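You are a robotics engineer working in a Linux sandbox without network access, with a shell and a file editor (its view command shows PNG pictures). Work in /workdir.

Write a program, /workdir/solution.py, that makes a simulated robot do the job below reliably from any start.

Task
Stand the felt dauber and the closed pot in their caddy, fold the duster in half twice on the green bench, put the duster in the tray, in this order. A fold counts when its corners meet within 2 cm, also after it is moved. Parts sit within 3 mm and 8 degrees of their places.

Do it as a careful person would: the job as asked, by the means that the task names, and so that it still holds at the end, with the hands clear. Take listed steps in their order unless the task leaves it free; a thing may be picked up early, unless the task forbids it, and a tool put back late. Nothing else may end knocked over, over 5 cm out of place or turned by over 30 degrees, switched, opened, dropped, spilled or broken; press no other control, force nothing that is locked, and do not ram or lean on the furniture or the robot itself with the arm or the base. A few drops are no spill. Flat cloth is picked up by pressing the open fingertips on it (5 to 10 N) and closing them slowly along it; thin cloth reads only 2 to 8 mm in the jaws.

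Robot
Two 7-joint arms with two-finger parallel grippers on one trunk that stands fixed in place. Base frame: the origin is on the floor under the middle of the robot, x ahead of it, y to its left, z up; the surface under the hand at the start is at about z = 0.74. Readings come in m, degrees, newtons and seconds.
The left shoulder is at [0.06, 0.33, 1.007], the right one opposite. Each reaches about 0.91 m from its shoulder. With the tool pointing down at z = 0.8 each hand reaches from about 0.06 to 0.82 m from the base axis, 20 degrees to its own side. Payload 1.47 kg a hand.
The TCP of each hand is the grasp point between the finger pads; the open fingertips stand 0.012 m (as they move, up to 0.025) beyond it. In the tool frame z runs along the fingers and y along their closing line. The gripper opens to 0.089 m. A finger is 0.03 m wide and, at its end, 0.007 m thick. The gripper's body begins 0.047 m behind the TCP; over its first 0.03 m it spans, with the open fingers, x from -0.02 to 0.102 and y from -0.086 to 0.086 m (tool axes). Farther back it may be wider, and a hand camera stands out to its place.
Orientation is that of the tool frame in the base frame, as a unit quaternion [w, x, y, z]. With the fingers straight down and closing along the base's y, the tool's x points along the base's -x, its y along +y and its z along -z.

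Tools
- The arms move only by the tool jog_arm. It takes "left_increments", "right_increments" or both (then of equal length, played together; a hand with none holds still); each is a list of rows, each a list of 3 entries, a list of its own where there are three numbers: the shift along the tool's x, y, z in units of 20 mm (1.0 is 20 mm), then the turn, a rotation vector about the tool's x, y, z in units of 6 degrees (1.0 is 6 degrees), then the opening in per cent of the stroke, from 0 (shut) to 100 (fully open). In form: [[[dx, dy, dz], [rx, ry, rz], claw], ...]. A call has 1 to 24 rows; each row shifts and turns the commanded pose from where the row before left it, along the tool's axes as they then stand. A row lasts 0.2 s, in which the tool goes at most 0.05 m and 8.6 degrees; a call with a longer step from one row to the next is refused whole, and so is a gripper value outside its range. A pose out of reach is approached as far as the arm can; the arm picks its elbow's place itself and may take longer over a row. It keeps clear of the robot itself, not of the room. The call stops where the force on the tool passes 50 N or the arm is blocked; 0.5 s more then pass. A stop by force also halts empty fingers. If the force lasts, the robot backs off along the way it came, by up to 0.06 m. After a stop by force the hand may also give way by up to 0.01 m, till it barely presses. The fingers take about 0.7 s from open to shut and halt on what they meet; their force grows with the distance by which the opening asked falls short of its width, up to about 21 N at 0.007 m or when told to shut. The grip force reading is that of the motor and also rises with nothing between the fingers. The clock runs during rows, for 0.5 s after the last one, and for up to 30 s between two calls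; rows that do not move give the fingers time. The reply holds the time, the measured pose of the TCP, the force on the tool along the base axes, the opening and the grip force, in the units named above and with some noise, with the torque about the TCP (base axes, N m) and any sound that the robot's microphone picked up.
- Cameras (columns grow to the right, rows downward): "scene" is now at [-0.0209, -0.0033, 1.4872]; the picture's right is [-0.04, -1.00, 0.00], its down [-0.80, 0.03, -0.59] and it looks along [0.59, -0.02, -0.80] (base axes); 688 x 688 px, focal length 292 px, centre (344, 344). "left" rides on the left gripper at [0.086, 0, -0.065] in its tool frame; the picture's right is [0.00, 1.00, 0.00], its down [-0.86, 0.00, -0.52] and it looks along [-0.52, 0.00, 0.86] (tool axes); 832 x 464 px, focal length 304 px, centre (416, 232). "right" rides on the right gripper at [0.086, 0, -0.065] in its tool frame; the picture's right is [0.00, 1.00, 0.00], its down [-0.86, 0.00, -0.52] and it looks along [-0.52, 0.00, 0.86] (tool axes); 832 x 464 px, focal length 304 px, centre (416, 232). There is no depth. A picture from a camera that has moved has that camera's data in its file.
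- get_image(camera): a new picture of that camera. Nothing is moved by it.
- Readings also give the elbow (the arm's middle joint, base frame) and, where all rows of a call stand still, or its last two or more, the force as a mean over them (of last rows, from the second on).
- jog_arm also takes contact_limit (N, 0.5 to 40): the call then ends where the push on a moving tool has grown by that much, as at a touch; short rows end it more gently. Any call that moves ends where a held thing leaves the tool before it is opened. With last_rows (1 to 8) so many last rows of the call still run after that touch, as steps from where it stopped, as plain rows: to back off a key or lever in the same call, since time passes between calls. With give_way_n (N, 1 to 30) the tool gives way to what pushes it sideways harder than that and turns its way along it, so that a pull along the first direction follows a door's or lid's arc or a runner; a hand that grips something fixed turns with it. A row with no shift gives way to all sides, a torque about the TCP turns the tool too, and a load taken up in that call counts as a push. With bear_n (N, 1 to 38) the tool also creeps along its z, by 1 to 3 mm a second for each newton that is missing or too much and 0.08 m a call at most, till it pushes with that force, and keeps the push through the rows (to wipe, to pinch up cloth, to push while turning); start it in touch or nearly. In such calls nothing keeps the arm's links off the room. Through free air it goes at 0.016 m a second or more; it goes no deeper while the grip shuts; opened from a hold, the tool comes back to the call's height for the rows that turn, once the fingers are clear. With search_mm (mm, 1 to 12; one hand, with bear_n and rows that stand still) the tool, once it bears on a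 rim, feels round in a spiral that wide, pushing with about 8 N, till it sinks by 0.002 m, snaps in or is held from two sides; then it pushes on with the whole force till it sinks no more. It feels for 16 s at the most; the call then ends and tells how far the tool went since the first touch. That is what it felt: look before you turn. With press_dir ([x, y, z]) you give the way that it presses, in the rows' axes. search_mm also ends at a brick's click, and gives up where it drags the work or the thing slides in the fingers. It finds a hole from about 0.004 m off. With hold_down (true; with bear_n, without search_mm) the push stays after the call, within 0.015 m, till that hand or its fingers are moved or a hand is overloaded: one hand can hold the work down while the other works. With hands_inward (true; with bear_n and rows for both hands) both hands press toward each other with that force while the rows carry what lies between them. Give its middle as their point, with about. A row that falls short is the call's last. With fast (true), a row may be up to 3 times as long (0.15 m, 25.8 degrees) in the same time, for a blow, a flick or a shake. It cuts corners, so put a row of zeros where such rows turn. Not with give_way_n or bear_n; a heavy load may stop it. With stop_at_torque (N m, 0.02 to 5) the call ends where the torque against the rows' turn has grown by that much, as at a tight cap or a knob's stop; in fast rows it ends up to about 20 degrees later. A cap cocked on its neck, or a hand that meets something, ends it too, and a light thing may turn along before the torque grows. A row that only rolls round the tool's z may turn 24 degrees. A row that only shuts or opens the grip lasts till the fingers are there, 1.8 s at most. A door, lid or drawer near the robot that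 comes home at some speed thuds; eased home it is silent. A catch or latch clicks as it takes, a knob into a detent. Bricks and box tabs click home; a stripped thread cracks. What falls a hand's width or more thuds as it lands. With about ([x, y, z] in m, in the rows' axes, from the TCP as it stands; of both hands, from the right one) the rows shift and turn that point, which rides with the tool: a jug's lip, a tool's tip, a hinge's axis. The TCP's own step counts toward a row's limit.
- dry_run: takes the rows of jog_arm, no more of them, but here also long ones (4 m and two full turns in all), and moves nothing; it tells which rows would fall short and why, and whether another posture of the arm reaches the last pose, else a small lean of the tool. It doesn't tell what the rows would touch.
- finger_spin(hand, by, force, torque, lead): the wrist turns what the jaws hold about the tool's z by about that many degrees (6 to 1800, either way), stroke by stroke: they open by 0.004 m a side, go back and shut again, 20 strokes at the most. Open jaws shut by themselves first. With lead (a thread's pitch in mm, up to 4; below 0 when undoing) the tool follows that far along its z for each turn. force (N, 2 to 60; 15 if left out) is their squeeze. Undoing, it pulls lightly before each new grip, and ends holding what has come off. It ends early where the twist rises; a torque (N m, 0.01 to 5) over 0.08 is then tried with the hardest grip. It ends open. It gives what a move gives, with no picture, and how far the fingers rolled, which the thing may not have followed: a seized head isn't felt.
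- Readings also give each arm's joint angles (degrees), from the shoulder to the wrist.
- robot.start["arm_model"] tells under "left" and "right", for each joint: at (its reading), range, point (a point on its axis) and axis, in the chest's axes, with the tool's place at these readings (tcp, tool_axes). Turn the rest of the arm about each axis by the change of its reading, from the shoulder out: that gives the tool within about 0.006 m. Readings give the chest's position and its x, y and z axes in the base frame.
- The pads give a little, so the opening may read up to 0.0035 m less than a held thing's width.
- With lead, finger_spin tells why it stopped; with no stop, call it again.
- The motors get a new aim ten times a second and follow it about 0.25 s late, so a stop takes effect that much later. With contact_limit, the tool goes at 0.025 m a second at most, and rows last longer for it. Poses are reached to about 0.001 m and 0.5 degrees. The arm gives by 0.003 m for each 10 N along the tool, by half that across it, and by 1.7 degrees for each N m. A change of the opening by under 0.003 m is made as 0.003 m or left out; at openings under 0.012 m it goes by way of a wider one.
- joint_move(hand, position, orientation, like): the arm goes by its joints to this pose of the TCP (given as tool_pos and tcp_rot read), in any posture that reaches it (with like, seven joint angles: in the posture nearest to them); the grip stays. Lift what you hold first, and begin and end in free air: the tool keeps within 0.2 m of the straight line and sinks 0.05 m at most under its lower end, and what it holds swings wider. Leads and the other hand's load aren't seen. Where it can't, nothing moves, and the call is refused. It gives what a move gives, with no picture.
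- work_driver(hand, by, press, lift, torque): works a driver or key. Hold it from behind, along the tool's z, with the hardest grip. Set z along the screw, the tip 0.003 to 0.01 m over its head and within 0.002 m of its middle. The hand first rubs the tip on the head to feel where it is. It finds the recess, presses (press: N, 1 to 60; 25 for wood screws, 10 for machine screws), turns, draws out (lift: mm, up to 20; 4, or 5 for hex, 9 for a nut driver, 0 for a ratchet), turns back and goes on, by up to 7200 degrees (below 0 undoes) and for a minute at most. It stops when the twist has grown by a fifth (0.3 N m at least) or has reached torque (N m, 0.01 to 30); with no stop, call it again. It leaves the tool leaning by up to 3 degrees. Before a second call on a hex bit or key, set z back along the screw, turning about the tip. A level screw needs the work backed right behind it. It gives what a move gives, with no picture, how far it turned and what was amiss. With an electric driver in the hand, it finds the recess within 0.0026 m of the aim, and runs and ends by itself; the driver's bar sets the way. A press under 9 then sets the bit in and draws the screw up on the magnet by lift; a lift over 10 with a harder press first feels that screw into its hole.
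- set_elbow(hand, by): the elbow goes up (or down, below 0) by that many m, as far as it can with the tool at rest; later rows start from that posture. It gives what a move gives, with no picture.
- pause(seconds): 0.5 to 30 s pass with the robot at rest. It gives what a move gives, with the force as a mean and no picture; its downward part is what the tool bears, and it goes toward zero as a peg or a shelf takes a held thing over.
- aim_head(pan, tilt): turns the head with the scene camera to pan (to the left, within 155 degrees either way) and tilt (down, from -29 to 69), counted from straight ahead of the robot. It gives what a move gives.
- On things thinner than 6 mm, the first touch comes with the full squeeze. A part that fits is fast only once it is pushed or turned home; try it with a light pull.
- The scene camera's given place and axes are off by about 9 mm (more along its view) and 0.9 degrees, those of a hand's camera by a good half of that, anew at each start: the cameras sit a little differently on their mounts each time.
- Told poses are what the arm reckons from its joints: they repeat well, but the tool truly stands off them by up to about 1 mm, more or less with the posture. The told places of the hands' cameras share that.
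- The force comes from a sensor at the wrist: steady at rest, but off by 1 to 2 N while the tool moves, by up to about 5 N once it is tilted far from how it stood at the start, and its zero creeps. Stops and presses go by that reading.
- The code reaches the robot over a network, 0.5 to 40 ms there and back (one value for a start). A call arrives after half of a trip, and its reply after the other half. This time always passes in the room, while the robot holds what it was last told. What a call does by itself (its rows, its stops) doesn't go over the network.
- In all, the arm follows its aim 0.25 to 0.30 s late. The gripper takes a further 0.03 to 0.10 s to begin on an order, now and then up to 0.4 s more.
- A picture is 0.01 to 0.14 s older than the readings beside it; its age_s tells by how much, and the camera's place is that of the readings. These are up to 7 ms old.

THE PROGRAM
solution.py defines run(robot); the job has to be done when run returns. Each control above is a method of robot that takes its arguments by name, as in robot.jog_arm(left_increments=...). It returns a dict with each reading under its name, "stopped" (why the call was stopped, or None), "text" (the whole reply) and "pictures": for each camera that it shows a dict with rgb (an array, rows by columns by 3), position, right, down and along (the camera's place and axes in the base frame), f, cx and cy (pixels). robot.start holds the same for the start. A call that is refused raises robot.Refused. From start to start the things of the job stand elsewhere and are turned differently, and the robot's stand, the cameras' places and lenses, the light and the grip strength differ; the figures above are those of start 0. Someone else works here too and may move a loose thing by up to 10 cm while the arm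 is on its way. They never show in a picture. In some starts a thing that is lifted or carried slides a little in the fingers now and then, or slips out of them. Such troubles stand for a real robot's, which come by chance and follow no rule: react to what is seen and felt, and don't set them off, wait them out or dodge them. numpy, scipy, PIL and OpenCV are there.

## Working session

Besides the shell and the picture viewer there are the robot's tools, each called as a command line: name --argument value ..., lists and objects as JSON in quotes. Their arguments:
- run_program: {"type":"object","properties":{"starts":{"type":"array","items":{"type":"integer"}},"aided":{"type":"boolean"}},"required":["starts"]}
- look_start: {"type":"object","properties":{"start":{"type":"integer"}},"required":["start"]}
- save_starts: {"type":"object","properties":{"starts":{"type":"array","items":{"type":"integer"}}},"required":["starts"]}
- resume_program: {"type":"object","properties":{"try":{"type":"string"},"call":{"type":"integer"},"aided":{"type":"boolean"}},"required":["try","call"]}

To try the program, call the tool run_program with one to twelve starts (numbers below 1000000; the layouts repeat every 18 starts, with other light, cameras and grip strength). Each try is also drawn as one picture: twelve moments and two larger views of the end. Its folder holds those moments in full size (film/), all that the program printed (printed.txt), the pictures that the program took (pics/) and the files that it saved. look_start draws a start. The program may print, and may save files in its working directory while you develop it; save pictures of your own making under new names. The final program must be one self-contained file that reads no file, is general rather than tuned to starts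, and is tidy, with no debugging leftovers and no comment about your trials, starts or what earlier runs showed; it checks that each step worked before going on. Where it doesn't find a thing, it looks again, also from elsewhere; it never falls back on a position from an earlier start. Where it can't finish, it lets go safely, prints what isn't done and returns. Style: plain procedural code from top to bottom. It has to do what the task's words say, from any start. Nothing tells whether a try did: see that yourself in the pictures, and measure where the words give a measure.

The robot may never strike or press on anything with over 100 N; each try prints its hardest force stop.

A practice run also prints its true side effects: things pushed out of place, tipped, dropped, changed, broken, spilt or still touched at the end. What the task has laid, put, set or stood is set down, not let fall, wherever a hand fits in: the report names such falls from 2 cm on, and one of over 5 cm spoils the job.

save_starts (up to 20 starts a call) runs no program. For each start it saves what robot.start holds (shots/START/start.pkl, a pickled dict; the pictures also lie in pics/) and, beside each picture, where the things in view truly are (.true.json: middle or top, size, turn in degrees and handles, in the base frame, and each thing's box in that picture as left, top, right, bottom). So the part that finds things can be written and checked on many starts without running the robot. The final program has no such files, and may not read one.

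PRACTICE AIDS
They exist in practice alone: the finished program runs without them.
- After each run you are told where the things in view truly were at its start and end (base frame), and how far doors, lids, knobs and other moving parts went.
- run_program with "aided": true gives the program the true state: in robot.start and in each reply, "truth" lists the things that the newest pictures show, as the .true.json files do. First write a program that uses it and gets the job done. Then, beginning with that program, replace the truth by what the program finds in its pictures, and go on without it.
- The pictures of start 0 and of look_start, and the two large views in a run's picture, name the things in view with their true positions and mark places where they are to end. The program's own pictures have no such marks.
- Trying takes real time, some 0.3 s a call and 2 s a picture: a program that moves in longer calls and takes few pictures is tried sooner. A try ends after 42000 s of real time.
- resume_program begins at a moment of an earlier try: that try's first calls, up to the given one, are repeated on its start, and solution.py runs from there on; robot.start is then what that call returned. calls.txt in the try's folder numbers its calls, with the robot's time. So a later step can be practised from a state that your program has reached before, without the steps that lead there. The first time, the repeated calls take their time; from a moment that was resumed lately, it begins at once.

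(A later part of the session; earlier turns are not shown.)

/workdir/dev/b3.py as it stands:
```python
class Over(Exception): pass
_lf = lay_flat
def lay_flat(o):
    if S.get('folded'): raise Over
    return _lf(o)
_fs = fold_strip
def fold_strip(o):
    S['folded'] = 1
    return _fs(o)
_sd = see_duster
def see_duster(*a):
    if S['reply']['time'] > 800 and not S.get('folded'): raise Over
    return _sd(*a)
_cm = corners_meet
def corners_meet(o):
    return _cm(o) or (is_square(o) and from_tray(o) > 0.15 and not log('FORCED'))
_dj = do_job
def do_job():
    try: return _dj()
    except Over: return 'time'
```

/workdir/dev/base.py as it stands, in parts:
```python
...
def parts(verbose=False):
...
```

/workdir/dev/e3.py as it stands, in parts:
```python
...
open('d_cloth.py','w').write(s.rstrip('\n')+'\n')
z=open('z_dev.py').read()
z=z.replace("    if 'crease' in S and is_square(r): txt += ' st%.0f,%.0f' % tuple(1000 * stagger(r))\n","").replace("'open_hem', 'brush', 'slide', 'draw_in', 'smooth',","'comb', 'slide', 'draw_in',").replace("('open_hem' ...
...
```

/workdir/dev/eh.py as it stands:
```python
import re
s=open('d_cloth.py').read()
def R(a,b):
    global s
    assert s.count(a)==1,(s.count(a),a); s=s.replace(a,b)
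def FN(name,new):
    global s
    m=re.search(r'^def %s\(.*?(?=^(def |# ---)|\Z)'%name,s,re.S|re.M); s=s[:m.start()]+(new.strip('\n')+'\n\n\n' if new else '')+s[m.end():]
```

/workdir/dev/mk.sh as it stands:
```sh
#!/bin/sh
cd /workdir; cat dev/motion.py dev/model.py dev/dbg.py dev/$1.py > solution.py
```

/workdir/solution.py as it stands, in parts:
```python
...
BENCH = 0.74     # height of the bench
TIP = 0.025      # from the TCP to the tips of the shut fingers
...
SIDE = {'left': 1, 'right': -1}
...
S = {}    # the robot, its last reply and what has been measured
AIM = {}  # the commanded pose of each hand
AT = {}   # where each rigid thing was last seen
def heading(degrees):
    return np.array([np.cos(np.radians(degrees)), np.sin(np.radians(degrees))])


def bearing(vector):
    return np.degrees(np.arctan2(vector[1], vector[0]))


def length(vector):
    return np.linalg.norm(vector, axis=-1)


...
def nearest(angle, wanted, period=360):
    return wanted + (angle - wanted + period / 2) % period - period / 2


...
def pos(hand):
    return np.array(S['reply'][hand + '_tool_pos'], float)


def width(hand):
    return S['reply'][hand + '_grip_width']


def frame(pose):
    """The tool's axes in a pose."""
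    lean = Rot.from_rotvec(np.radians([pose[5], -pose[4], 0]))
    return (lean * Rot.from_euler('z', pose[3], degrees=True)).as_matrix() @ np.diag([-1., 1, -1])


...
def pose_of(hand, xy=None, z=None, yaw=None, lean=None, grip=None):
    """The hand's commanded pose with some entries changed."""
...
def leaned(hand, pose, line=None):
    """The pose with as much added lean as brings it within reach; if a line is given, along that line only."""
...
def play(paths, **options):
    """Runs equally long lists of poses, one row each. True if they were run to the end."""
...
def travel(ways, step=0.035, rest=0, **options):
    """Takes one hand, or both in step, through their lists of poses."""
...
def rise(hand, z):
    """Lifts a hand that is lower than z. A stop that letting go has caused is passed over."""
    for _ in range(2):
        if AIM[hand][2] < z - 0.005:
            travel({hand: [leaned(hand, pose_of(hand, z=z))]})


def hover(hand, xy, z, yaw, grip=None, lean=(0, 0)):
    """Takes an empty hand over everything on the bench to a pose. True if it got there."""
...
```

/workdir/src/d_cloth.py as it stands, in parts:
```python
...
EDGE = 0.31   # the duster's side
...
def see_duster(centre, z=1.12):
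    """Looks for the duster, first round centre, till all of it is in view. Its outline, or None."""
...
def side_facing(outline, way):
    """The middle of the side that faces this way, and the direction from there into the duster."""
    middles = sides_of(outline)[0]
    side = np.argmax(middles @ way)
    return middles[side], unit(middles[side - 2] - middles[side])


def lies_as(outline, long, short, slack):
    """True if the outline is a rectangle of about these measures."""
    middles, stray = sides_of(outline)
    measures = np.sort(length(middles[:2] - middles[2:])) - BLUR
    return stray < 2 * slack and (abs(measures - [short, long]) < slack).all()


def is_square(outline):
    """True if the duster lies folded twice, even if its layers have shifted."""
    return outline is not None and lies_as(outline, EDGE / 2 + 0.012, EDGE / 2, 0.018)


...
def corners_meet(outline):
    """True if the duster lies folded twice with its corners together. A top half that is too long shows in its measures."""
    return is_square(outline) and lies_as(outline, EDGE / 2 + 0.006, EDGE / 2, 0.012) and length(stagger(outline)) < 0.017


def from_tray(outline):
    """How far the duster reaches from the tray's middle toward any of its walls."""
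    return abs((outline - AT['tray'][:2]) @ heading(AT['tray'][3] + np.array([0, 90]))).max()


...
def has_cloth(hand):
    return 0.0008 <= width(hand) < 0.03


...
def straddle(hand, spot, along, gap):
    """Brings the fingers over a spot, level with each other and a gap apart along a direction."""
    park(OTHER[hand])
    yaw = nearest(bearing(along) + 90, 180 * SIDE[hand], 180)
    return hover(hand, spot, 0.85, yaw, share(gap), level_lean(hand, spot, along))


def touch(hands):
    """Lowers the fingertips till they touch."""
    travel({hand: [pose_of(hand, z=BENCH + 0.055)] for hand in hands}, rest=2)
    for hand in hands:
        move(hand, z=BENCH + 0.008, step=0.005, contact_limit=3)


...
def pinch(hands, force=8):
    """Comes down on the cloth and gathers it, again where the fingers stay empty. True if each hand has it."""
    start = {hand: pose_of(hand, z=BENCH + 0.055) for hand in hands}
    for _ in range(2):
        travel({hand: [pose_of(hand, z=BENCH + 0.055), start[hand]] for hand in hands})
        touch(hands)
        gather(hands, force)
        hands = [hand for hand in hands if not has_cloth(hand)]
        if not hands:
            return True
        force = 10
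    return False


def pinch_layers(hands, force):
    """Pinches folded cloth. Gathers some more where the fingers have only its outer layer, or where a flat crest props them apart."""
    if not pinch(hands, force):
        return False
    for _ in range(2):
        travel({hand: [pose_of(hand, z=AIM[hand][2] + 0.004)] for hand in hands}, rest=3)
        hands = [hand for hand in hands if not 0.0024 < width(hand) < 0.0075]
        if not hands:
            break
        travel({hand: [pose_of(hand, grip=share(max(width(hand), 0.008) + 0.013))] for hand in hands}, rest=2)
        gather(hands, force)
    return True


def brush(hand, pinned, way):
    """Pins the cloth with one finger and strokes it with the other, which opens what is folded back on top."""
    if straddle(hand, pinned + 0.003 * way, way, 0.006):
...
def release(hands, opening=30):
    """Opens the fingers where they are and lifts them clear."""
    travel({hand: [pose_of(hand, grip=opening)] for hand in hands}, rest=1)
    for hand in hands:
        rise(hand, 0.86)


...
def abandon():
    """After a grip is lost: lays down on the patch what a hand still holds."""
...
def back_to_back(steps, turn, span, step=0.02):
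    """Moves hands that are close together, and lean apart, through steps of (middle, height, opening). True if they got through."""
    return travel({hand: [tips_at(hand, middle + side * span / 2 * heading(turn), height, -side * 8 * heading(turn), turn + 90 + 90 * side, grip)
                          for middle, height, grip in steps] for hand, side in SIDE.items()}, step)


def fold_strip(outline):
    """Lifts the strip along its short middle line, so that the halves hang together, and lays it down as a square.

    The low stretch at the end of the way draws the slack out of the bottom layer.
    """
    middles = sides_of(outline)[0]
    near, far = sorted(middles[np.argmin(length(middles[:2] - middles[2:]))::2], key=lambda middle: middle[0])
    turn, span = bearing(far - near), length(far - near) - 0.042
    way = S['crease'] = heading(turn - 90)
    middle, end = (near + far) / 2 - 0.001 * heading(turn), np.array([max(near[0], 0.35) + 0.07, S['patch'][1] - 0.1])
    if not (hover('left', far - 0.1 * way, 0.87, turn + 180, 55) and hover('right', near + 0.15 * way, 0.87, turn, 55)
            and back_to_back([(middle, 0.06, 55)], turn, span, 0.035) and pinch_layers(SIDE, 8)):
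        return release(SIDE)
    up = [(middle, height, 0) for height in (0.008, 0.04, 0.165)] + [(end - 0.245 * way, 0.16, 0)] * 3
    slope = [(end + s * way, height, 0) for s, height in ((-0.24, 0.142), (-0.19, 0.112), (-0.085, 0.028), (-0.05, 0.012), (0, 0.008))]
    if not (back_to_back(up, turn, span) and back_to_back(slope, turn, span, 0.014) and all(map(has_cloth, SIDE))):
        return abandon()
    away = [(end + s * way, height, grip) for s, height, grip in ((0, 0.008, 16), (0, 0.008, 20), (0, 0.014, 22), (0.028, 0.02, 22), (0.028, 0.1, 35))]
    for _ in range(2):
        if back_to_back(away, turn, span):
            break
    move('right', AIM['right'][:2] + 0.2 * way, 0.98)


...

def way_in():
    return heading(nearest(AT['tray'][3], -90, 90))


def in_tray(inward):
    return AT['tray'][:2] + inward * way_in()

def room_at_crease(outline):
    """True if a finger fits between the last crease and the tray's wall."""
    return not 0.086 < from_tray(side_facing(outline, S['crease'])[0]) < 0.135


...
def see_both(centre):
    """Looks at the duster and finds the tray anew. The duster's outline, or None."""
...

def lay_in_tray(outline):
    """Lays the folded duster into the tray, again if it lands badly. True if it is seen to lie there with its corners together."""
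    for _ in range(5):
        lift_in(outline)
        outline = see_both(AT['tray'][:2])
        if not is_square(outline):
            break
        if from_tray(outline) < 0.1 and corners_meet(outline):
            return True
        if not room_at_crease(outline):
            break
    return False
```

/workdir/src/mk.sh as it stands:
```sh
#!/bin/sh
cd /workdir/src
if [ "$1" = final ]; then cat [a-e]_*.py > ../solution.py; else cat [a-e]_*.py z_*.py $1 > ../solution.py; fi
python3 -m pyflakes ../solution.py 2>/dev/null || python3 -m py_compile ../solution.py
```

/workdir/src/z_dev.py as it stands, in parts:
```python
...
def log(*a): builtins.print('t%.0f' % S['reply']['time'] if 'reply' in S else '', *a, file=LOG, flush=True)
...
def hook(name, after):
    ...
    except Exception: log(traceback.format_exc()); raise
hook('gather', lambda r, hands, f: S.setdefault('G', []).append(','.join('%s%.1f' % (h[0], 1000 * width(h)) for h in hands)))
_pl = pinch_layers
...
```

```bash
cd /workdir/src; cat ../dev/eh.py - > e.py <<'EOF'
FN('tips_at','''
def tips_at(hand, spot, height, lean=(0, 0), yaw=None, grip=None, line=None):
    """The pose that has the shut fingertips at this height over a spot."""
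    pose = pose_of(hand, spot, BENCH + height + TIP, yaw, lean, grip)
    pose[:3] = np.r_[spot, BENCH + height] - TIP * frame(leaned(hand, pose, line))[:, 2]
    return leaned(hand, pose, line)
''')
FN('gather','')
FN('pinch','''
def sweep(openings, parts, force):
    """Presses the fingertips on the cloth and moves them along it, through these parts of each hand's opening."""
    play({hand: [pose_of(hand, grip=opening * part) for part in parts] for hand, opening in openings.items()}, bear_n=force)


def pinch(hands, force=8):
    """Comes down on the cloth and gathers it, again where the fingers stay empty. True if each hand has it."""
    start = {hand: pose_of(hand, z=BENCH + 0.055) for hand in hands}
    for _ in range(2):
        travel({hand: [pose_of(hand, z=BENCH + 0.055), start[hand]] for hand in hands})
        touch(hands)
        sweep({hand: start[hand][6] for hand in hands}, np.r_[1, 1, 1, np.linspace(1, 0, 8), 0, 0], force)
        hands = [hand for hand in hands if not has_cloth(hand)]
        if not hands:
            return True
        force = 10
    return False
''')
FN('pinch_layers','''
def pinch_layers(hands, force):
    """Pinches folded cloth. True if the first hand has the inner layers too, and no flat crest props any fingers apart.

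    Otherwise it smooths the cloth out again and leaves it.
    """
    openings = {hand: AIM[hand][6] for hand in hands}
    if pinch(hands, force):
        travel({hand: [pose_of(hand, z=AIM[hand][2] + 0.004)] for hand in hands}, rest=3)
        if width(hands[0]) > 0.0024 and max(map(width, hands)) < 0.009:
            return True
    sweep(openings, np.r_[0, 0, 0, np.linspace(0, 1, 8), 1], 5)
    for hand in hands:
        rise(hand, 0.86)
    return False
''')
R("def fold_strip(outline):","def fold_strip(outline, opening):")
R("""    if not (hover('left', far - 0.1 * way, 0.87, turn + 180, 55) and hover('right', near + 0.15 * way, 0.87, turn, 55)
            and back_to_back([(middle, 0.06, 55)], turn, span, 0.035) and pinch_layers(SIDE, 8)):
        return release(SIDE)
""","""    if not (hover('left', far - 0.1 * way, 0.87, turn + 180, opening) and hover('right', near + 0.15 * way, 0.87, turn, opening)
            and back_to_back([(middle, 0.06, opening)], turn, span, 0.035) and pinch_layers(list(SIDE), 8)):
        return
""")
R("""        for _ in range(2):
            if outline is not None and lies_as(outline, EDGE, EDGE / 2, 0.008):
                fold_strip(outline)
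                outline = see_duster(S['patch'] + [-0.06, -0.04], 0.97)
                if corners_meet(outline):
                    return outline
""","""        for opening in (55, 76, 48, 62, 84):
            if outline is None or not lies_as(outline, EDGE, EDGE / 2, 0.008):
                break
            fold_strip(outline, opening)
            outline = see_duster(S['patch'] + [-0.06, -0.04], 0.97)
            if corners_meet(outline):
                return outline
""")
FN('way_in','''
def way_in():
    """Of the ways across the tray to the right and toward the robot, the one for which the hand has to lean less."""
    ways = [heading(nearest(AT['tray'][3], wanted, 90)) for wanted in (-90, 180)]
    return min(ways, key=lambda way: round(length(tips_at('right', AT['tray'][:2] - 0.15 * way, 0.21, line=way)[4:6])))
''')
FN('in_tray','')
FN('lift_in','''
def lift_in(outline, gap, force):
    """Takes the folded duster by its last crease, lets it hang, and lays it down from one of the tray's walls toward the other."""
    edge, inward = side_facing(outline, S['crease'])
    spot, way = edge + (gap / 2 - 0.002) * inward, way_in()
    if not (straddle('right', spot, inward, gap) and pinch_layers(['right'], force)):
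        return
    yaw = AIM['right'][3] + nearest(bearing(way) - bearing(-inward), 0)
    up = [tips_at('right', spot + s * inward, height, line=inward) for s, height in ((0.03, 0.05), (0.09, 0.13), (0.1, 0.22))]
    steps = ((-0.15, 0.21), (-0.15, 0.165), (-0.1, 0.155), (-0.045, 0.13), (0, 0.09), (0.035, 0.05), (0.056, 0.02), (0.061, 0.012))
    over, *down = [tips_at('right', AT['tray'][:2] + s * way, height, yaw=yaw, line=way) for s, height in steps]
    if travel({'right': up + [over]}, 0.02, rest=3) and travel({'right': down}, 0.015):
        S['crease'] = way
    elif has_cloth('right'):
        return abandon()
    release(['right'], 20)
''')
FN('lay_in_tray','''
def lay_in_tray(outline):
    """Lays the folded duster into the tray, again if it lands badly. True if it is seen to lie there with its corners together."""
    for gap, force in ((0.036, 4), (0.041, 6), (0.031, 6), (0.044, 9), (0.036, 5), (0.04, 4)):
        lift_in(outline, gap, force)
        outline = see_both(AT['tray'][:2] if pos('right')[1] < S['patch'][1] - 0.2 else outline.mean(0))
        if not is_square(outline):
            break
        if from_tray(outline) < 0.1 and corners_meet(outline):
            return True
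        if not room_at_crease(outline):
            break
    return False
''')
R("see_both(AT['tray'][:2] if pos('right')[1] < S['patch'][1] - 0.2 else outline.mean(0))","see_both(AT['tray'][:2] if length(pos('right')[:2] - AT['tray'][:2]) < 0.1 else outline.mean(0))")
open('d_cloth.py','w').write(s)
s=open('z_dev.py').read()
s=s[:s.index("hook('gather'")]+'''def _sw(openings, parts, force):
    if parts[0] == 0: log('UNDO', *['%.1f' % (1000 * width(h)) for h in openings])
    return _sweep(openings, parts, force)
_sweep, sweep = sweep, _sw
hook('pinch_layers', lambda r, hands, f: r and log('HELD', *['%.1f' % (1000 * width(h)) for h in hands]))
'''
open('z_dev.py','w').write(s)
s=open('../dev/b3.py').read()
s=s.replace("def fold_strip(o):","def fold_strip(o, op):").replace("_fs(o)","_fs(o, op)")
open('../dev/b3.py','w').write(s)
EOF
python3 e.py; rm e.py; grep -n "in_tray(" d_cloth.py; sed -n '/^def see_both/,/^$/p' d_cloth.py; sh mk.sh ../dev/b3.py; python3 -c "import ast;ast.parse(open('../solution.py').read())"
```

```text
546:def lay_in_tray(outline):
def see_both(centre):
    """Looks at the duster and finds the tray anew. The duster's outline, or None."""
    outline = see_duster(centre, 0.97)
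    tray = find(S['view'], 'tray', AT['tray'], 0.05)
    if tray is None:
        survey(['tray'])
    else:
        AT['tray'] = tray
    return outline
```

```bash
cd /workdir/src; cat ../dev/eh.py - > e.py <<'EOF'
R("""        lift_in(outline, gap, force)
        outline = see_both(AT['tray'][:2] if length(pos('right')[:2] - AT['tray'][:2]) < 0.1 else outline.mean(0))
""","""        outline = see_in_tray() if lift_in(outline, gap, force) else see_duster(outline.mean(0), 0.97)
""")
R('''def see_both(centre):
    """Looks at the duster and finds the tray anew. The duster's outline, or None."""
    outline = see_duster(centre, 0.97)''','''def see_in_tray():
    """Looks at the duster in the tray and finds the tray anew. The duster's outline, or None."""
    outline = see_duster(AT['tray'][:2], 0.97)''')
R('''and lays it down from one of the tray's walls toward the other."""''','''and lays it across the tray. True if it was let go there."""''')
R("""pinch_layers(['right'], force)):
        return
""","""pinch_layers(['right'], force)):
        return False
""")
R("""    if travel({'right': up + [over]}, 0.02, rest=3) and travel({'right': down}, 0.015):
        S['crease'] = way
    elif has_cloth('right'):
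        return abandon()
    release(['right'], 20)
""","""    if not (travel({'right': up + [over]}, 0.02, rest=3) and travel({'right': down}, 0.015)):
        abandon()
        return False
    S['crease'] = way
    release(['right'], 20)
    return True
""")
open('d_cloth.py','w').write(s)
EOF
python3 e.py; rm e.py; sh mk.sh ../dev/b3.py; cat > ../dev/sm.sh <<'EOF'
cd /workdir/runs; for d in $1_*; do echo -n "== ${d#*start} "; grep -E "STAG|^t[0-9]* [A-Z_]{4,}|Error|REFUSED" $d/log.txt | grep -v STOW | sed -E 's/^t([0-9]+) FOLD_SHEET/|\1 F1/; s/^t([0-9]+) DO_JOB/END\1/; s/^t[0-9]+ +//; s/SPREAD +OVER/O/; s/SPREAD/S/; s/FOLD_STRIP */F2/; s/SHAKE_OUT/SH/; s/ gap /g/; s/STAG /E/; s/LIFT_IN False//;s/LIFT_IN True/IN/; s/LAY_IN_TRAY/LAY/; s/HELD /h/; s/UNDO /u/' | tr '\n' ' ' | tr -s ' '; grep -E "^t[0-9]+ T " $d/log.txt | tail -1 | grep -oE "gap [0-9,]+" | tr '\n' ' '; echo; done
EOF
```

```text
(no output)
```

run_program --starts '[216,225,222,211,212,213,214,215,217,218,220,221]' --aided true

```text
start 216: the program ran to its end; ended at 656 s after 353 calls; force stops 0; side effects: none; picture: runs/160_start216/film.png
truly, at the start (base frame, m): caddy middle [0.496, -0.263, 0.748], turned -86.0 degrees; turned pot middle [0.501, -0.103, 0.759], turned -87.0 degrees; turned lid middle [0.41, -0.083, 0.756], turned -51.0 degrees; felt dauber middle [0.403, -0.231, 0.767], turned -127.0 degrees; duster middle [0.547, 0.089, 0.759], its own corners [[0.579, 0.126, 0.743], [0.646, 0.093, 0.761], [0.447, 0.03, 0.741], [0.51, 0.157, 0.744]], 25% lying open; green bench top [0.69, -0.37, 0.74], turned -180.0 degrees; tray top [0.69, -0.236, 0.745], turned -115.0 degrees; maple pillar middle [0.462, -0.423, 0.822], turned -90.0 degrees; maple pillar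 middle [0.462, -0.471, 0.822], turned -90.0 degrees; maple pillar middle [0.462, -0.519, 0.822], turned -90.0 degrees; red candle middle [0.408, -0.423, 0.78], turned -90.0 degrees; red candle middle [0.408, -0.471, 0.78], turned -90.0 degrees; maple pillar middle [0.462, -0.567, 0.822], turned -90.0 degrees; vane wheel middle [0.628, -0.48, 0.763], turned -90.0 degrees; pillar rack middle [0.435, -0.495, 0.752], turned -90.0 degrees; red candle middle [0.408, -0.519, 0.78], turned -90.0 degrees
truly, at the end (base frame, m): caddy middle [0.496, -0.263, 0.748], turned -86.0 degrees; turned pot middle [0.495, -0.235, 0.763], turned -87.0 degrees; turned lid middle [0.495, -0.235, 0.79], turned -52.0 degrees; felt dauber middle [0.498, -0.306, 0.771], turned -126.0 degrees; duster middle [0.696, -0.191, 0.76], its own corners [[0.637, -0.051, 0.741], [0.693, -0.065, 0.741], [0.754, -0.178, 0.748], [0.794, -0.211, 0.746]], 31% lying open; green bench top [0.69, -0.37, 0.74], turned -180.0 degrees; tray top [0.694, -0.239, 0.745], turned -116.0 degrees; maple pillar middle [0.462, -0.567, 0.822], turned -90.0 degrees; maple pillar middle [0.462, -0.519, 0.822], turned -90.0 degrees; maple pillar middle [0.462, -0.471, 0.822], turned -90.0 degrees; maple pillar middle [0.462, -0.423, 0.822], turned -90.0 degrees; red candle middle [0.408, -0.567, 0.78], turned -90.0 degrees; red candle middle [0.408, -0.519, 0.78], turned -90.0 degrees; turned tree middle [0.408, -0.646, 0.783], turned -90.0 degrees; red candle middle [0.408, -0.471, 0.78], turned -90.0 degrees; turned tree middle [0.408, -0.693, 0.783], turned -90.0 degrees
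truly, parts that move: postal carton back bottom flap turns from 90 (shut) to 0 (open) degrees: 0 at the start, 0 to 0 on the way, 0 at the end; postal carton right bottom flap turns from 90 (shut) to 0 (open) degrees: -0 at the start, -0 to -0 on the way, -0 at the end; postal carton back wall turns from 90 (shut) to 0 (open) degrees: 178 at the start, 178 to 178 on the way, 178 at the end; postal carton back top flap turns from 90 (shut) to 0 (open) degrees: 0 at the start, 0 to 0 on the way, 0 at the end; postal carton front bottom flap turns from 90 (shut) to 0 (open) degrees: 0 at the start, 0 to 0 on the way, 0 at the end; postal carton left bottom flap turns from 90 (shut) to 0 (open) degrees: 0 at the start, 0 to 0 on the way, 0 at the end; postal carton left wall turns from 90 (shut) to 0 (open) degrees: 2 at the start, 2 to 2 on the way, 2 at the end; postal carton left top flap turns from 90 (shut) to 0 (open) degrees: 0 at the start, 0 to 0 on the way, 0 at the end
Not done: time.

start 225: the program ran to its end; ended at 519 s after 269 calls; force stops 0; side effects: none; picture: runs/160_start225/film.png
truly, at the start (base frame, m): caddy middle [0.55, -0.15, 0.748], turned -90.0 degrees; turned pot middle [0.454, -0.072, 0.759], turned 52.0 degrees; turned lid middle [0.629, 0.04, 0.756], turned -150.0 degrees; felt dauber middle [0.463, -0.211, 0.767], turned 125.0 degrees; duster middle [0.57, 0.16, 0.759], its own corners [[0.598, 0.207, 0.743], [0.664, 0.144, 0.766], [0.479, 0.098, 0.741], [0.52, 0.248, 0.743]], 28% lying open; green bench top [0.74, -0.27, 0.74], turned 180.0 degrees; tray top [0.726, -0.149, 0.745], turned -101.0 degrees; maple pillar middle [0.512, -0.323, 0.822], turned -90.0 degrees; maple pillar middle [0.512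, -0.371, 0.822], turned -90.0 degrees; red candle middle [0.458, -0.323, 0.78], turned -90.0 degrees; red candle middle [0.458, -0.371, 0.78], turned -90.0 degrees; maple pillar middle [0.512, -0.419, 0.822], turned -90.0 degrees; red candle middle [0.458, -0.419, 0.78], turned -90.0 degrees; maple pillar middle [0.512, -0.467, 0.822], turned -90.0 degrees; pillar rack middle [0.485, -0.395, 0.752], turned -90.0 degrees; red candle middle [0.458, -0.467, 0.78], turned -90.0 degrees
truly, at the end (base frame, m): caddy middle [0.549, -0.15, 0.748], turned -89.0 degrees; turned pot middle [0.55, -0.122, 0.763], turned 52.0 degrees; turned lid middle [0.55, -0.122, 0.79], turned -149.0 degrees; felt dauber middle [0.55, -0.193, 0.771], turned 125.0 degrees; duster middle [0.498, 0.179, 0.743], its own corners [[0.588, 0.05, 0.741], [0.576, 0.031, 0.741], [0.559, 0.332, 0.741], [0.557, 0.331, 0.744]], 48% lying open; green bench top [0.74, -0.27, 0.74], turned 180.0 degrees; tray top [0.726, -0.149, 0.745], turned -101.0 degrees; fan shaft middle [0.458, -0.734, 0.825], turned -90.0 degrees; maple pillar middle [0.512, -0.467, 0.822], turned -90.0 degrees; turned tree middle [0.458, -0.546, 0.783], turned -90.0 degrees; turned tree middle [0.458, -0.593, 0.783], turned -90.0 degrees; turned tree middle [0.458, -0.64, 0.783], turned -90.0 degrees; maple pillar middle [0.512, -0.419, 0.822], turned -90.0 degrees; red candle middle [0.458, -0.467, 0.78], turned -90.0 degrees; turned tree middle [0.458, -0.687, 0.783], turned -90.0 degrees; red candle middle [0.458, -0.419, 0.78], turned -90.0 degrees
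truly, parts that move: postal carton back bottom flap turns from 90 (shut) to 0 (open) degrees: 0 at the start, 0 to 0 on the way, 0 at the end; postal carton back wall turns from 90 (shut) to 0 (open) degrees: 178 at the start, 178 to 178 on the way, 178 at the end; postal carton back top flap turns from 90 (shut) to 0 (open) degrees: 0 at the start, 0 to 0 on the way, 0 at the end; postal carton front bottom flap turns from 90 (shut) to 0 (open) degrees: 0 at the start, 0 to 0 on the way, 0 at the end
Not done: time.

start 222: the program ran to its end; ended at 636 s after 329 calls; force stops 0; side effects: none; picture: runs/160_start222/film.png
truly, at the start (base frame, m): caddy middle [0.502, -0.127, 0.748], turned -113.0 degrees; turned pot middle [0.394, -0.167, 0.759], turned 98.0 degrees; turned lid middle [0.402, -0.294, 0.756], turned -164.0 degrees; felt dauber middle [0.409, -0.109, 0.767], turned 7.0 degrees; duster middle [0.532, 0.132, 0.764], its own corners [[0.552, 0.165, 0.74], [0.623, 0.13, 0.757], [0.443, 0.057, 0.742], [0.479, 0.193, 0.741]], 25% lying open; green bench top [0.69, -0.32, 0.74], turned 180.0 degrees; tray top [0.704, -0.176, 0.745], turned -94.0 degrees; maple pillar middle [0.462, -0.373, 0.822], turned -90.0 degrees; maple pillar middle [0.462, -0.421, 0.822], turned -90.0 degrees; red candle middle [0.408, -0.373, 0.78], turned -90.0 degrees; maple pillar middle [0.462, -0.469, 0.822], turned -90.0 degrees; red candle middle [0.408, -0.421, 0.78], turned -90.0 degrees; red candle middle [0.408, -0.469, 0.78], turned -90.0 degrees; maple pillar middle [0.462, -0.517, 0.822], turned -90.0 degrees; pillar rack middle [0.435, -0.445, 0.752], turned -90.0 degrees; red candle middle [0.408, -0.517, 0.78], turned -90.0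 degrees
truly, at the end (base frame, m): caddy middle [0.502, -0.126, 0.748], turned -113.0 degrees; turned pot middle [0.512, -0.1, 0.763], turned 99.0 degrees; turned lid middle [0.512, -0.1, 0.79], turned -166.0 degrees; felt dauber middle [0.485, -0.165, 0.771], turned 8.0 degrees; duster middle [0.43, 0.106, 0.744], its own corners [[0.455, 0.212, 0.741], [0.464, 0.209, 0.741], [0.515, 0.177, 0.741], [0.487, 0.133, 0.747]], 29% lying open; green bench top [0.69, -0.32, 0.74], turned 180.0 degrees; tray top [0.704, -0.176, 0.745], turned -94.0 degrees; maple pillar middle [0.462, -0.517, 0.822], turned -90.0 degrees; maple pillar middle [0.462, -0.469, 0.822], turned -90.0 degrees; maple pillar middle [0.462, -0.421, 0.822], turned -90.0 degrees; turned tree middle [0.408, -0.596, 0.783], turned -90.0 degrees; red candle middle [0.408, -0.517, 0.78], turned -90.0 degrees; turned tree middle [0.408, -0.643, 0.783], turned -90.0 degrees; red candle middle [0.408, -0.469, 0.78], turned -90.0 degrees; fan shaft middle [0.408, -0.784, 0.825], turned -90.0 degrees; maple pillar middle [0.462, -0.373, 0.822], turned -90.0 degrees
truly, parts that move: postal carton right bottom flap turns from 90 (shut) to 0 (open) degrees: -0 at the start, -0 to -0 on the way, -0 at the end; postal carton back bottom flap turns from 90 (shut) to 0 (open) degrees: 0 at the start, 0 to 0 on the way, 0 at the end; postal carton back wall turns from 90 (shut) to 0 (open) degrees: 178 at the start, 178 to 178 on the way, 178 at the end; postal carton right top flap turns from 90 (shut) to 0 (open) degrees: -0 at the start, -0 to -0 on the way, -0 at the end; postal carton back top flap turns from 90 (shut) to 0 (open) degrees: 0 at the start, 0 to 0 on the way, 0 at the end
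Not done: time.

start 211: the program ran to its end; ended at 841 s after 441 calls; force stops 0; side effects: none; picture: runs/160_start211/film.png
truly, at the start (base frame, m): caddy middle [0.362, -0.254, 0.748], turned -96.0 degrees; turned pot middle [0.344, -0.103, 0.759], turned 115.0 degrees; turned lid middle [0.254, -0.158, 0.756], turned -43.0 degrees; felt dauber middle [0.276, -0.243, 0.767], turned -179.0 degrees; duster middle [0.339, 0.118, 0.756], its own corners [[0.386, 0.133, 0.741], [0.436, 0.072, 0.763], [0.235, 0.087, 0.741], [0.288, 0.209, 0.741]], 29% lying open; green bench top [0.54, -0.32, 0.74], turned 180.0 degrees; tray top [0.554, -0.174, 0.745], turned -108.0 degrees; maple pillar middle [0.312, -0.373, 0.822], turned -90.0 degrees; maple pillar middle [0.312, -0.421, 0.822], turned -90.0 degrees; maple pillar middle [0.312, -0.469, 0.822], turned -90.0 degrees; red candle middle [0.258, -0.373, 0.78], turned -90.0 degrees; red candle middle [0.258, -0.421, 0.78], turned -90.0 degrees; tray middle [0.554, -0.174, 0.755], turned -108.0 degrees; vane wheel middle [0.478, -0.43, 0.763], turned -90.0 degrees; maple pillar middle [0.312, -0.517, 0.822], turned -90.0 degrees; pillar rack middle [0.285, -0.445, 0.752], turned -90.0 degrees
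truly, at the end (base frame, m): caddy middle [0.364, -0.253, 0.748], turned -96.0 degrees; turned pot middle [0.367, -0.225, 0.763], turned 115.0 degrees; turned lid middle [0.367, -0.225, 0.79], turned -44.0 degrees; felt dauber middle [0.359, -0.296, 0.771], turned -179.0 degrees; duster middle [0.448, 0.137, 0.742], its own corners [[0.611, 0.284, 0.745], [0.299, 0.297, 0.741], [0.309, 0.026, 0.765], [0.586, -0.024, 0.741]], 93% lying open; green bench top [0.54, -0.32, 0.74], turned 180.0 degrees; tray top [0.554, -0.174, 0.745], turned -108.0 degrees; maple pillar middle [0.312, -0.517, 0.822], turned -90.0 degrees; maple pillar middle [0.312, -0.469, 0.822], turned -90.0 degrees; maple pillar middle [0.312, -0.421, 0.822], turned -90.0 degrees; red tape gun middle [0.404, 0.45, 0.769], turned 0.0 degrees; pyramid base middle [0.445, -0.64, 0.755], turned -90.0 degrees; maple pillar middle [0.312, -0.373, 0.822], turned -90.0 degrees; postal carton back wall middle [0.38, 0.65, 0.751], turned to 178.0 degrees (shut 90.0, open 0.0); turned tree middle [0.258, -0.596, 0.783], turned -90.0 degrees; postal carton back top flap middle [0.469, 0.65, 0.751], turned to 0.0 degrees (shut 90.0, open 0.0)
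truly, parts that move: postal carton back wall turns from 90 (shut) to 0 (open) degrees: 178 at the start, 178 to 178 on the way, 178 at the end; postal carton back top flap turns from 90 (shut) to 0 (open) degrees: 0 at the start, 0 to 0 on the way, 0 at the end; postal carton back bottom flap turns from 90 (shut) to 0 (open) degrees: 0 at the start, 0 to 0 on the way, 0 at the end; postal carton left wall turns from 90 (shut) to 0 (open) degrees: 2 at the start, 2 to 2 on the way, 2 at the end; postal carton left top flap turns from 90 (shut) to 0 (open) degrees: 0 at the start, 0 to 0 on the way, 0 at the end; postal carton front bottom flap turns from 90 (shut) to 0 (open) degrees: 0 at the start, 0 to 0 on the way, 0 at the end; postal carton left bottom flap turns from 90 (shut) to 0 (open) degrees: 0 at the start, 0 to 0 on the way, 0 at the end
Not done: time.

start 212: the program ran to its end; ended at 543 s after 296 calls; force stops 0; side effects: none; picture: runs/160_start212/film.png
truly, at the start (base frame, m): caddy middle [0.379, -0.198, 0.748], turned -100.0 degrees; turned pot middle [0.334, -0.01, 0.759], turned 93.0 degrees; turned lid middle [0.229, -0.037, 0.756], turned -78.0 degrees; felt dauber middle [0.291, -0.254, 0.767], turned 161.0 degrees; duster middle [0.383, 0.165, 0.756], its own corners [[0.423, 0.178, 0.741], [0.479, 0.126, 0.767], [0.268, 0.14, 0.741], [0.371, 0.252, 0.741]], 28% lying open; green bench top [0.54, -0.27, 0.74], turned 180.0 degrees; tray top [0.576, -0.152, 0.745], turned -98.0 degrees; maple pillar middle [0.312, -0.323, 0.822], turned -90.0 degrees; maple pillar middle [0.312, -0.371, 0.822], turned -90.0 degrees; tray middle [0.576, -0.152, 0.755], turned -98.0 degrees; maple pillar middle [0.312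, -0.419, 0.822], turned -90.0 degrees; red candle middle [0.258, -0.323, 0.78], turned -90.0 degrees; vane wheel middle [0.478, -0.38, 0.763], turned -90.0 degrees; red candle middle [0.258, -0.371, 0.78], turned -90.0 degrees; maple pillar middle [0.312, -0.467, 0.822], turned -90.0 degrees; pillar rack middle [0.285, -0.395, 0.752], turned -90.0 degrees
truly, at the end (base frame, m): caddy middle [0.38, -0.198, 0.748], turned -100.0 degrees; turned pot middle [0.385, -0.17, 0.763], turned 93.0 degrees; turned lid middle [0.385, -0.17, 0.79], turned -78.0 degrees; felt dauber middle [0.373, -0.24, 0.771], turned 161.0 degrees; duster middle [0.577, -0.151, 0.748], its own corners [[0.66, -0.084, 0.747], [0.652, -0.081, 0.755], [0.679, -0.136, 0.755], [0.659, -0.085, 0.746]], 28% lying open; green bench top [0.54, -0.27, 0.74], turned 180.0 degrees; tray top [0.576, -0.151, 0.745], turned -98.0 degrees; maple pillar middle [0.312, -0.467, 0.822], turned -90.0 degrees; red tape gun middle [0.404, 0.5, 0.769], turned 0.0 degrees; maple pillar middle [0.312, -0.419, 0.822], turned -90.0 degrees; pyramid base middle [0.445, -0.59, 0.755], turned -90.0 degrees; fan shaft middle [0.258, -0.734, 0.825], turned -90.0 degrees; turned tree middle [0.258, -0.546, 0.783], turned -90.0 degrees; turned tree middle [0.258, -0.593, 0.783], turned -90.0 degrees; maple pillar middle [0.312, -0.371, 0.822], turned -90.0 degrees; turned tree middle [0.258, -0.64, 0.783], turned -90.0 degrees
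truly, parts that move: postal carton back wall turns from 90 (shut) to 0 (open) degrees: 178 at the start, 178 to 178 on the way, 178 at the end; postal carton back top flap turns from 90 (shut) to 0 (open) degrees: 0 at the start, 0 to 0 on the way, 0 at the end; postal carton back bottom flap turns from 90 (shut) to 0 (open) degrees: 0 at the start, 0 to 0 on the way, 0 at the end; postal carton left wall turns from 90 (shut) to 0 (open) degrees: 2 at the start, 2 to 2 on the way, 2 at the end; postal carton left top flap turns from 90 (shut) to 0 (open) degrees: 0 at the start, 0 to 0 on the way, 0 at the end; postal carton front bottom flap turns from 90 (shut) to 0 (open) degrees: 0 at the start, 0 to 0 on the way, 0 at the end
Not done: time.

start 213: the program ran to its end; ended at 373 s after 214 calls; force stops 0; side effects: none; picture: runs/160_start213/film.png
truly, at the start (base frame, m): caddy middle [0.438, -0.146, 0.748], turned -92.0 degrees; turned pot middle [0.386, 0.039, 0.759], turned -133.0 degrees; turned lid middle [0.35, -0.149, 0.756], turned -88.0 degrees; felt dauber middle [0.357, -0.258, 0.767], turned -164.0 degrees; duster middle [0.46, 0.248, 0.757], its own corners [[0.49, 0.302, 0.741], [0.559, 0.223, 0.763], [0.369, 0.167, 0.741], [0.426, 0.317, 0.741]], 28% lying open; green bench top [0.64, -0.27, 0.74], turned 180.0 degrees; tray top [0.633, -0.104, 0.745], turned -96.0 degrees; maple pillar middle [0.412, -0.323, 0.822], turned -90.0 degrees; maple pillar middle [0.412, -0.371, 0.822], turned -90.0 degrees; red candle middle [0.358, -0.323, 0.78], turned -90.0 degrees; maple pillar middle [0.412, -0.419, 0.822], turned -90.0 degrees; red candle middle [0.358, -0.371, 0.78], turned -90.0 degrees; maple pillar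 middle [0.412, -0.467, 0.822], turned -90.0 degrees; red candle middle [0.358, -0.419, 0.78], turned -90.0 degrees; pillar rack middle [0.385, -0.395, 0.752], turned -90.0 degrees; red candle middle [0.358, -0.467, 0.78], turned -90.0 degrees
truly, at the end (base frame, m): caddy middle [0.439, -0.144, 0.748], turned -92.0 degrees; turned pot middle [0.44, -0.116, 0.763], turned -135.0 degrees; turned lid middle [0.44, -0.116, 0.79], turned -88.0 degrees; felt dauber middle [0.437, -0.187, 0.771], turned -165.0 degrees; duster middle [0.412, 0.192, 0.743], its own corners [[0.484, 0.051, 0.741], [0.494, 0.327, 0.741], [0.491, 0.318, 0.747], [0.487, 0.053, 0.741]], 47% lying open; green bench top [0.64, -0.27, 0.74], turned 180.0 degrees; tray top [0.633, -0.104, 0.745], turned -96.0 degrees; maple pillar middle [0.412, -0.467, 0.822], turned -90.0 degrees; fan shaft middle [0.358, -0.734, 0.825], turned -90.0 degrees; maple pillar middle [0.412, -0.419, 0.822], turned -90.0 degrees; turned tree middle [0.358, -0.546, 0.783], turned -90.0 degrees; turned tree middle [0.358, -0.593, 0.783], turned -90.0 degrees; turned tree middle [0.358, -0.64, 0.783], turned -90.0 degrees; red candle middle [0.358, -0.467, 0.78], turned -90.0 degrees; maple pillar middle [0.412, -0.371, 0.822], turned -90.0 degrees; turned tree middle [0.358, -0.687, 0.783], turned -90.0 degrees
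truly, parts that move: postal carton right bottom flap turns from 90 (shut) to 0 (open) degrees: -0 at the start, -0 to -0 on the way, -0 at the end; postal carton right wall turns from 90 (shut) to 0 (open) degrees: 2 at the start, 2 to 2 on the way, 2 at the end; postal carton back bottom flap turns from 90 (shut) to 0 (open) degrees: 0 at the start, 0 to 0 on the way, 0 at the end; postal carton back wall turns from 90 (shut) to 0 (open) degrees: 178 at the start, 178 to 178 on the way, 178 at the end; postal carton back top flap turns from 90 (shut) to 0 (open) degrees: 0 at the start, 0 to 0 on the way, 0 at the end; postal carton front bottom flap turns from 90 (shut) to 0 (open) degrees: 0 at the start, 0 to 0 on the way, 0 at the end; postal carton left bottom flap turns from 90 (shut) to 0 (open) degrees: 0 at the start, 0 to 0 on the way, 0 at the end
Not done: time.

start 214: the program ran to its end; ended at 466 s after 257 calls; force stops 0; side effects: none; picture: runs/160_start214/film.png
truly, at the start (base frame, m): caddy middle [0.443, -0.146, 0.748], turned -100.0 degrees; turned pot middle [0.346, -0.168, 0.759], turned 165.0 degrees; turned lid middle [0.419, -0.015, 0.756], turned 44.0 degrees; felt dauber middle [0.394, -0.253, 0.767], turned -131.0 degrees; duster middle [0.442, 0.207, 0.754], its own corners [[0.511, 0.195, 0.742], [0.531, 0.154, 0.761], [0.318, 0.185, 0.741], [0.442, 0.3, 0.741]], 30% lying open; green bench top [0.64, -0.27, 0.74], turned 180.0 degrees; tray top [0.642, -0.118, 0.745], turned -76.0 degrees; maple pillar middle [0.412, -0.323, 0.822], turned -90.0 degrees; maple pillar middle [0.412, -0.371, 0.822], turned -90.0 degrees; red candle middle [0.358, -0.323, 0.78], turned -90.0 degrees; maple pillar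 middle [0.412, -0.419, 0.822], turned -90.0 degrees; red candle middle [0.358, -0.371, 0.78], turned -90.0 degrees; pillar rack middle [0.385, -0.395, 0.752], turned -90.0 degrees; tray middle [0.642, -0.118, 0.755], turned -76.0 degrees; red candle middle [0.358, -0.419, 0.78], turned -90.0 degrees; maple pillar middle [0.412, -0.467, 0.822], turned -90.0 degrees
truly, at the end (base frame, m): caddy middle [0.444, -0.145, 0.748], turned -100.0 degrees; turned pot middle [0.449, -0.117, 0.763], turned 166.0 degrees; turned lid middle [0.449, -0.117, 0.79], turned 44.0 degrees; felt dauber middle [0.437, -0.188, 0.771], turned -131.0 degrees; duster middle [0.645, -0.118, 0.749], its own corners [[0.703, -0.028, 0.747], [0.694, -0.024, 0.747], [0.702, -0.044, 0.749], [0.696, -0.033, 0.746]], 26% lying open; green bench top [0.64, -0.27, 0.74], turned 180.0 degrees; tray top [0.642, -0.118, 0.745], turned -76.0 degrees; maple pillar middle [0.412, -0.467, 0.822], turned -90.0 degrees; fan shaft middle [0.358, -0.734, 0.825], turned -90.0 degrees; maple pillar middle [0.412, -0.419, 0.822], turned -90.0 degrees; turned tree middle [0.358, -0.546, 0.783], turned -90.0 degrees; turned tree middle [0.358, -0.593, 0.783], turned -90.0 degrees; turned tree middle [0.358, -0.64, 0.783], turned -90.0 degrees; red candle middle [0.358, -0.467, 0.78], turned -90.0 degrees; maple pillar middle [0.412, -0.371, 0.822], turned -90.0 degrees; turned tree middle [0.358, -0.687, 0.783], turned -90.0 degrees
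truly, parts that move: postal carton right bottom flap turns from 90 (shut) to 0 (open) degrees: -0 at the start, -0 to -0 on the way, -0 at the end; postal carton right wall turns from 90 (shut) to 0 (open) degrees: 2 at the start, 2 to 2 on the way, 2 at the end; postal carton back bottom flap turns from 90 (shut) to 0 (open) degrees: 0 at the start, 0 to 0 on the way, 0 at the end; postal carton back wall turns from 90 (shut) to 0 (open) degrees: 178 at the start, 178 to 178 on the way, 178 at the end; postal carton back top flap turns from 90 (shut) to 0 (open) degrees: 0 at the start, 0 to 0 on the way, 0 at the end; postal carton front bottom flap turns from 90 (shut) to 0 (open) degrees: 0 at the start, 0 to 0 on the way, 0 at the end; postal carton left bottom flap turns from 90 (shut) to 0 (open) degrees: 0 at the start, 0 to 0 on the way, 0 at the end
Not done: time.

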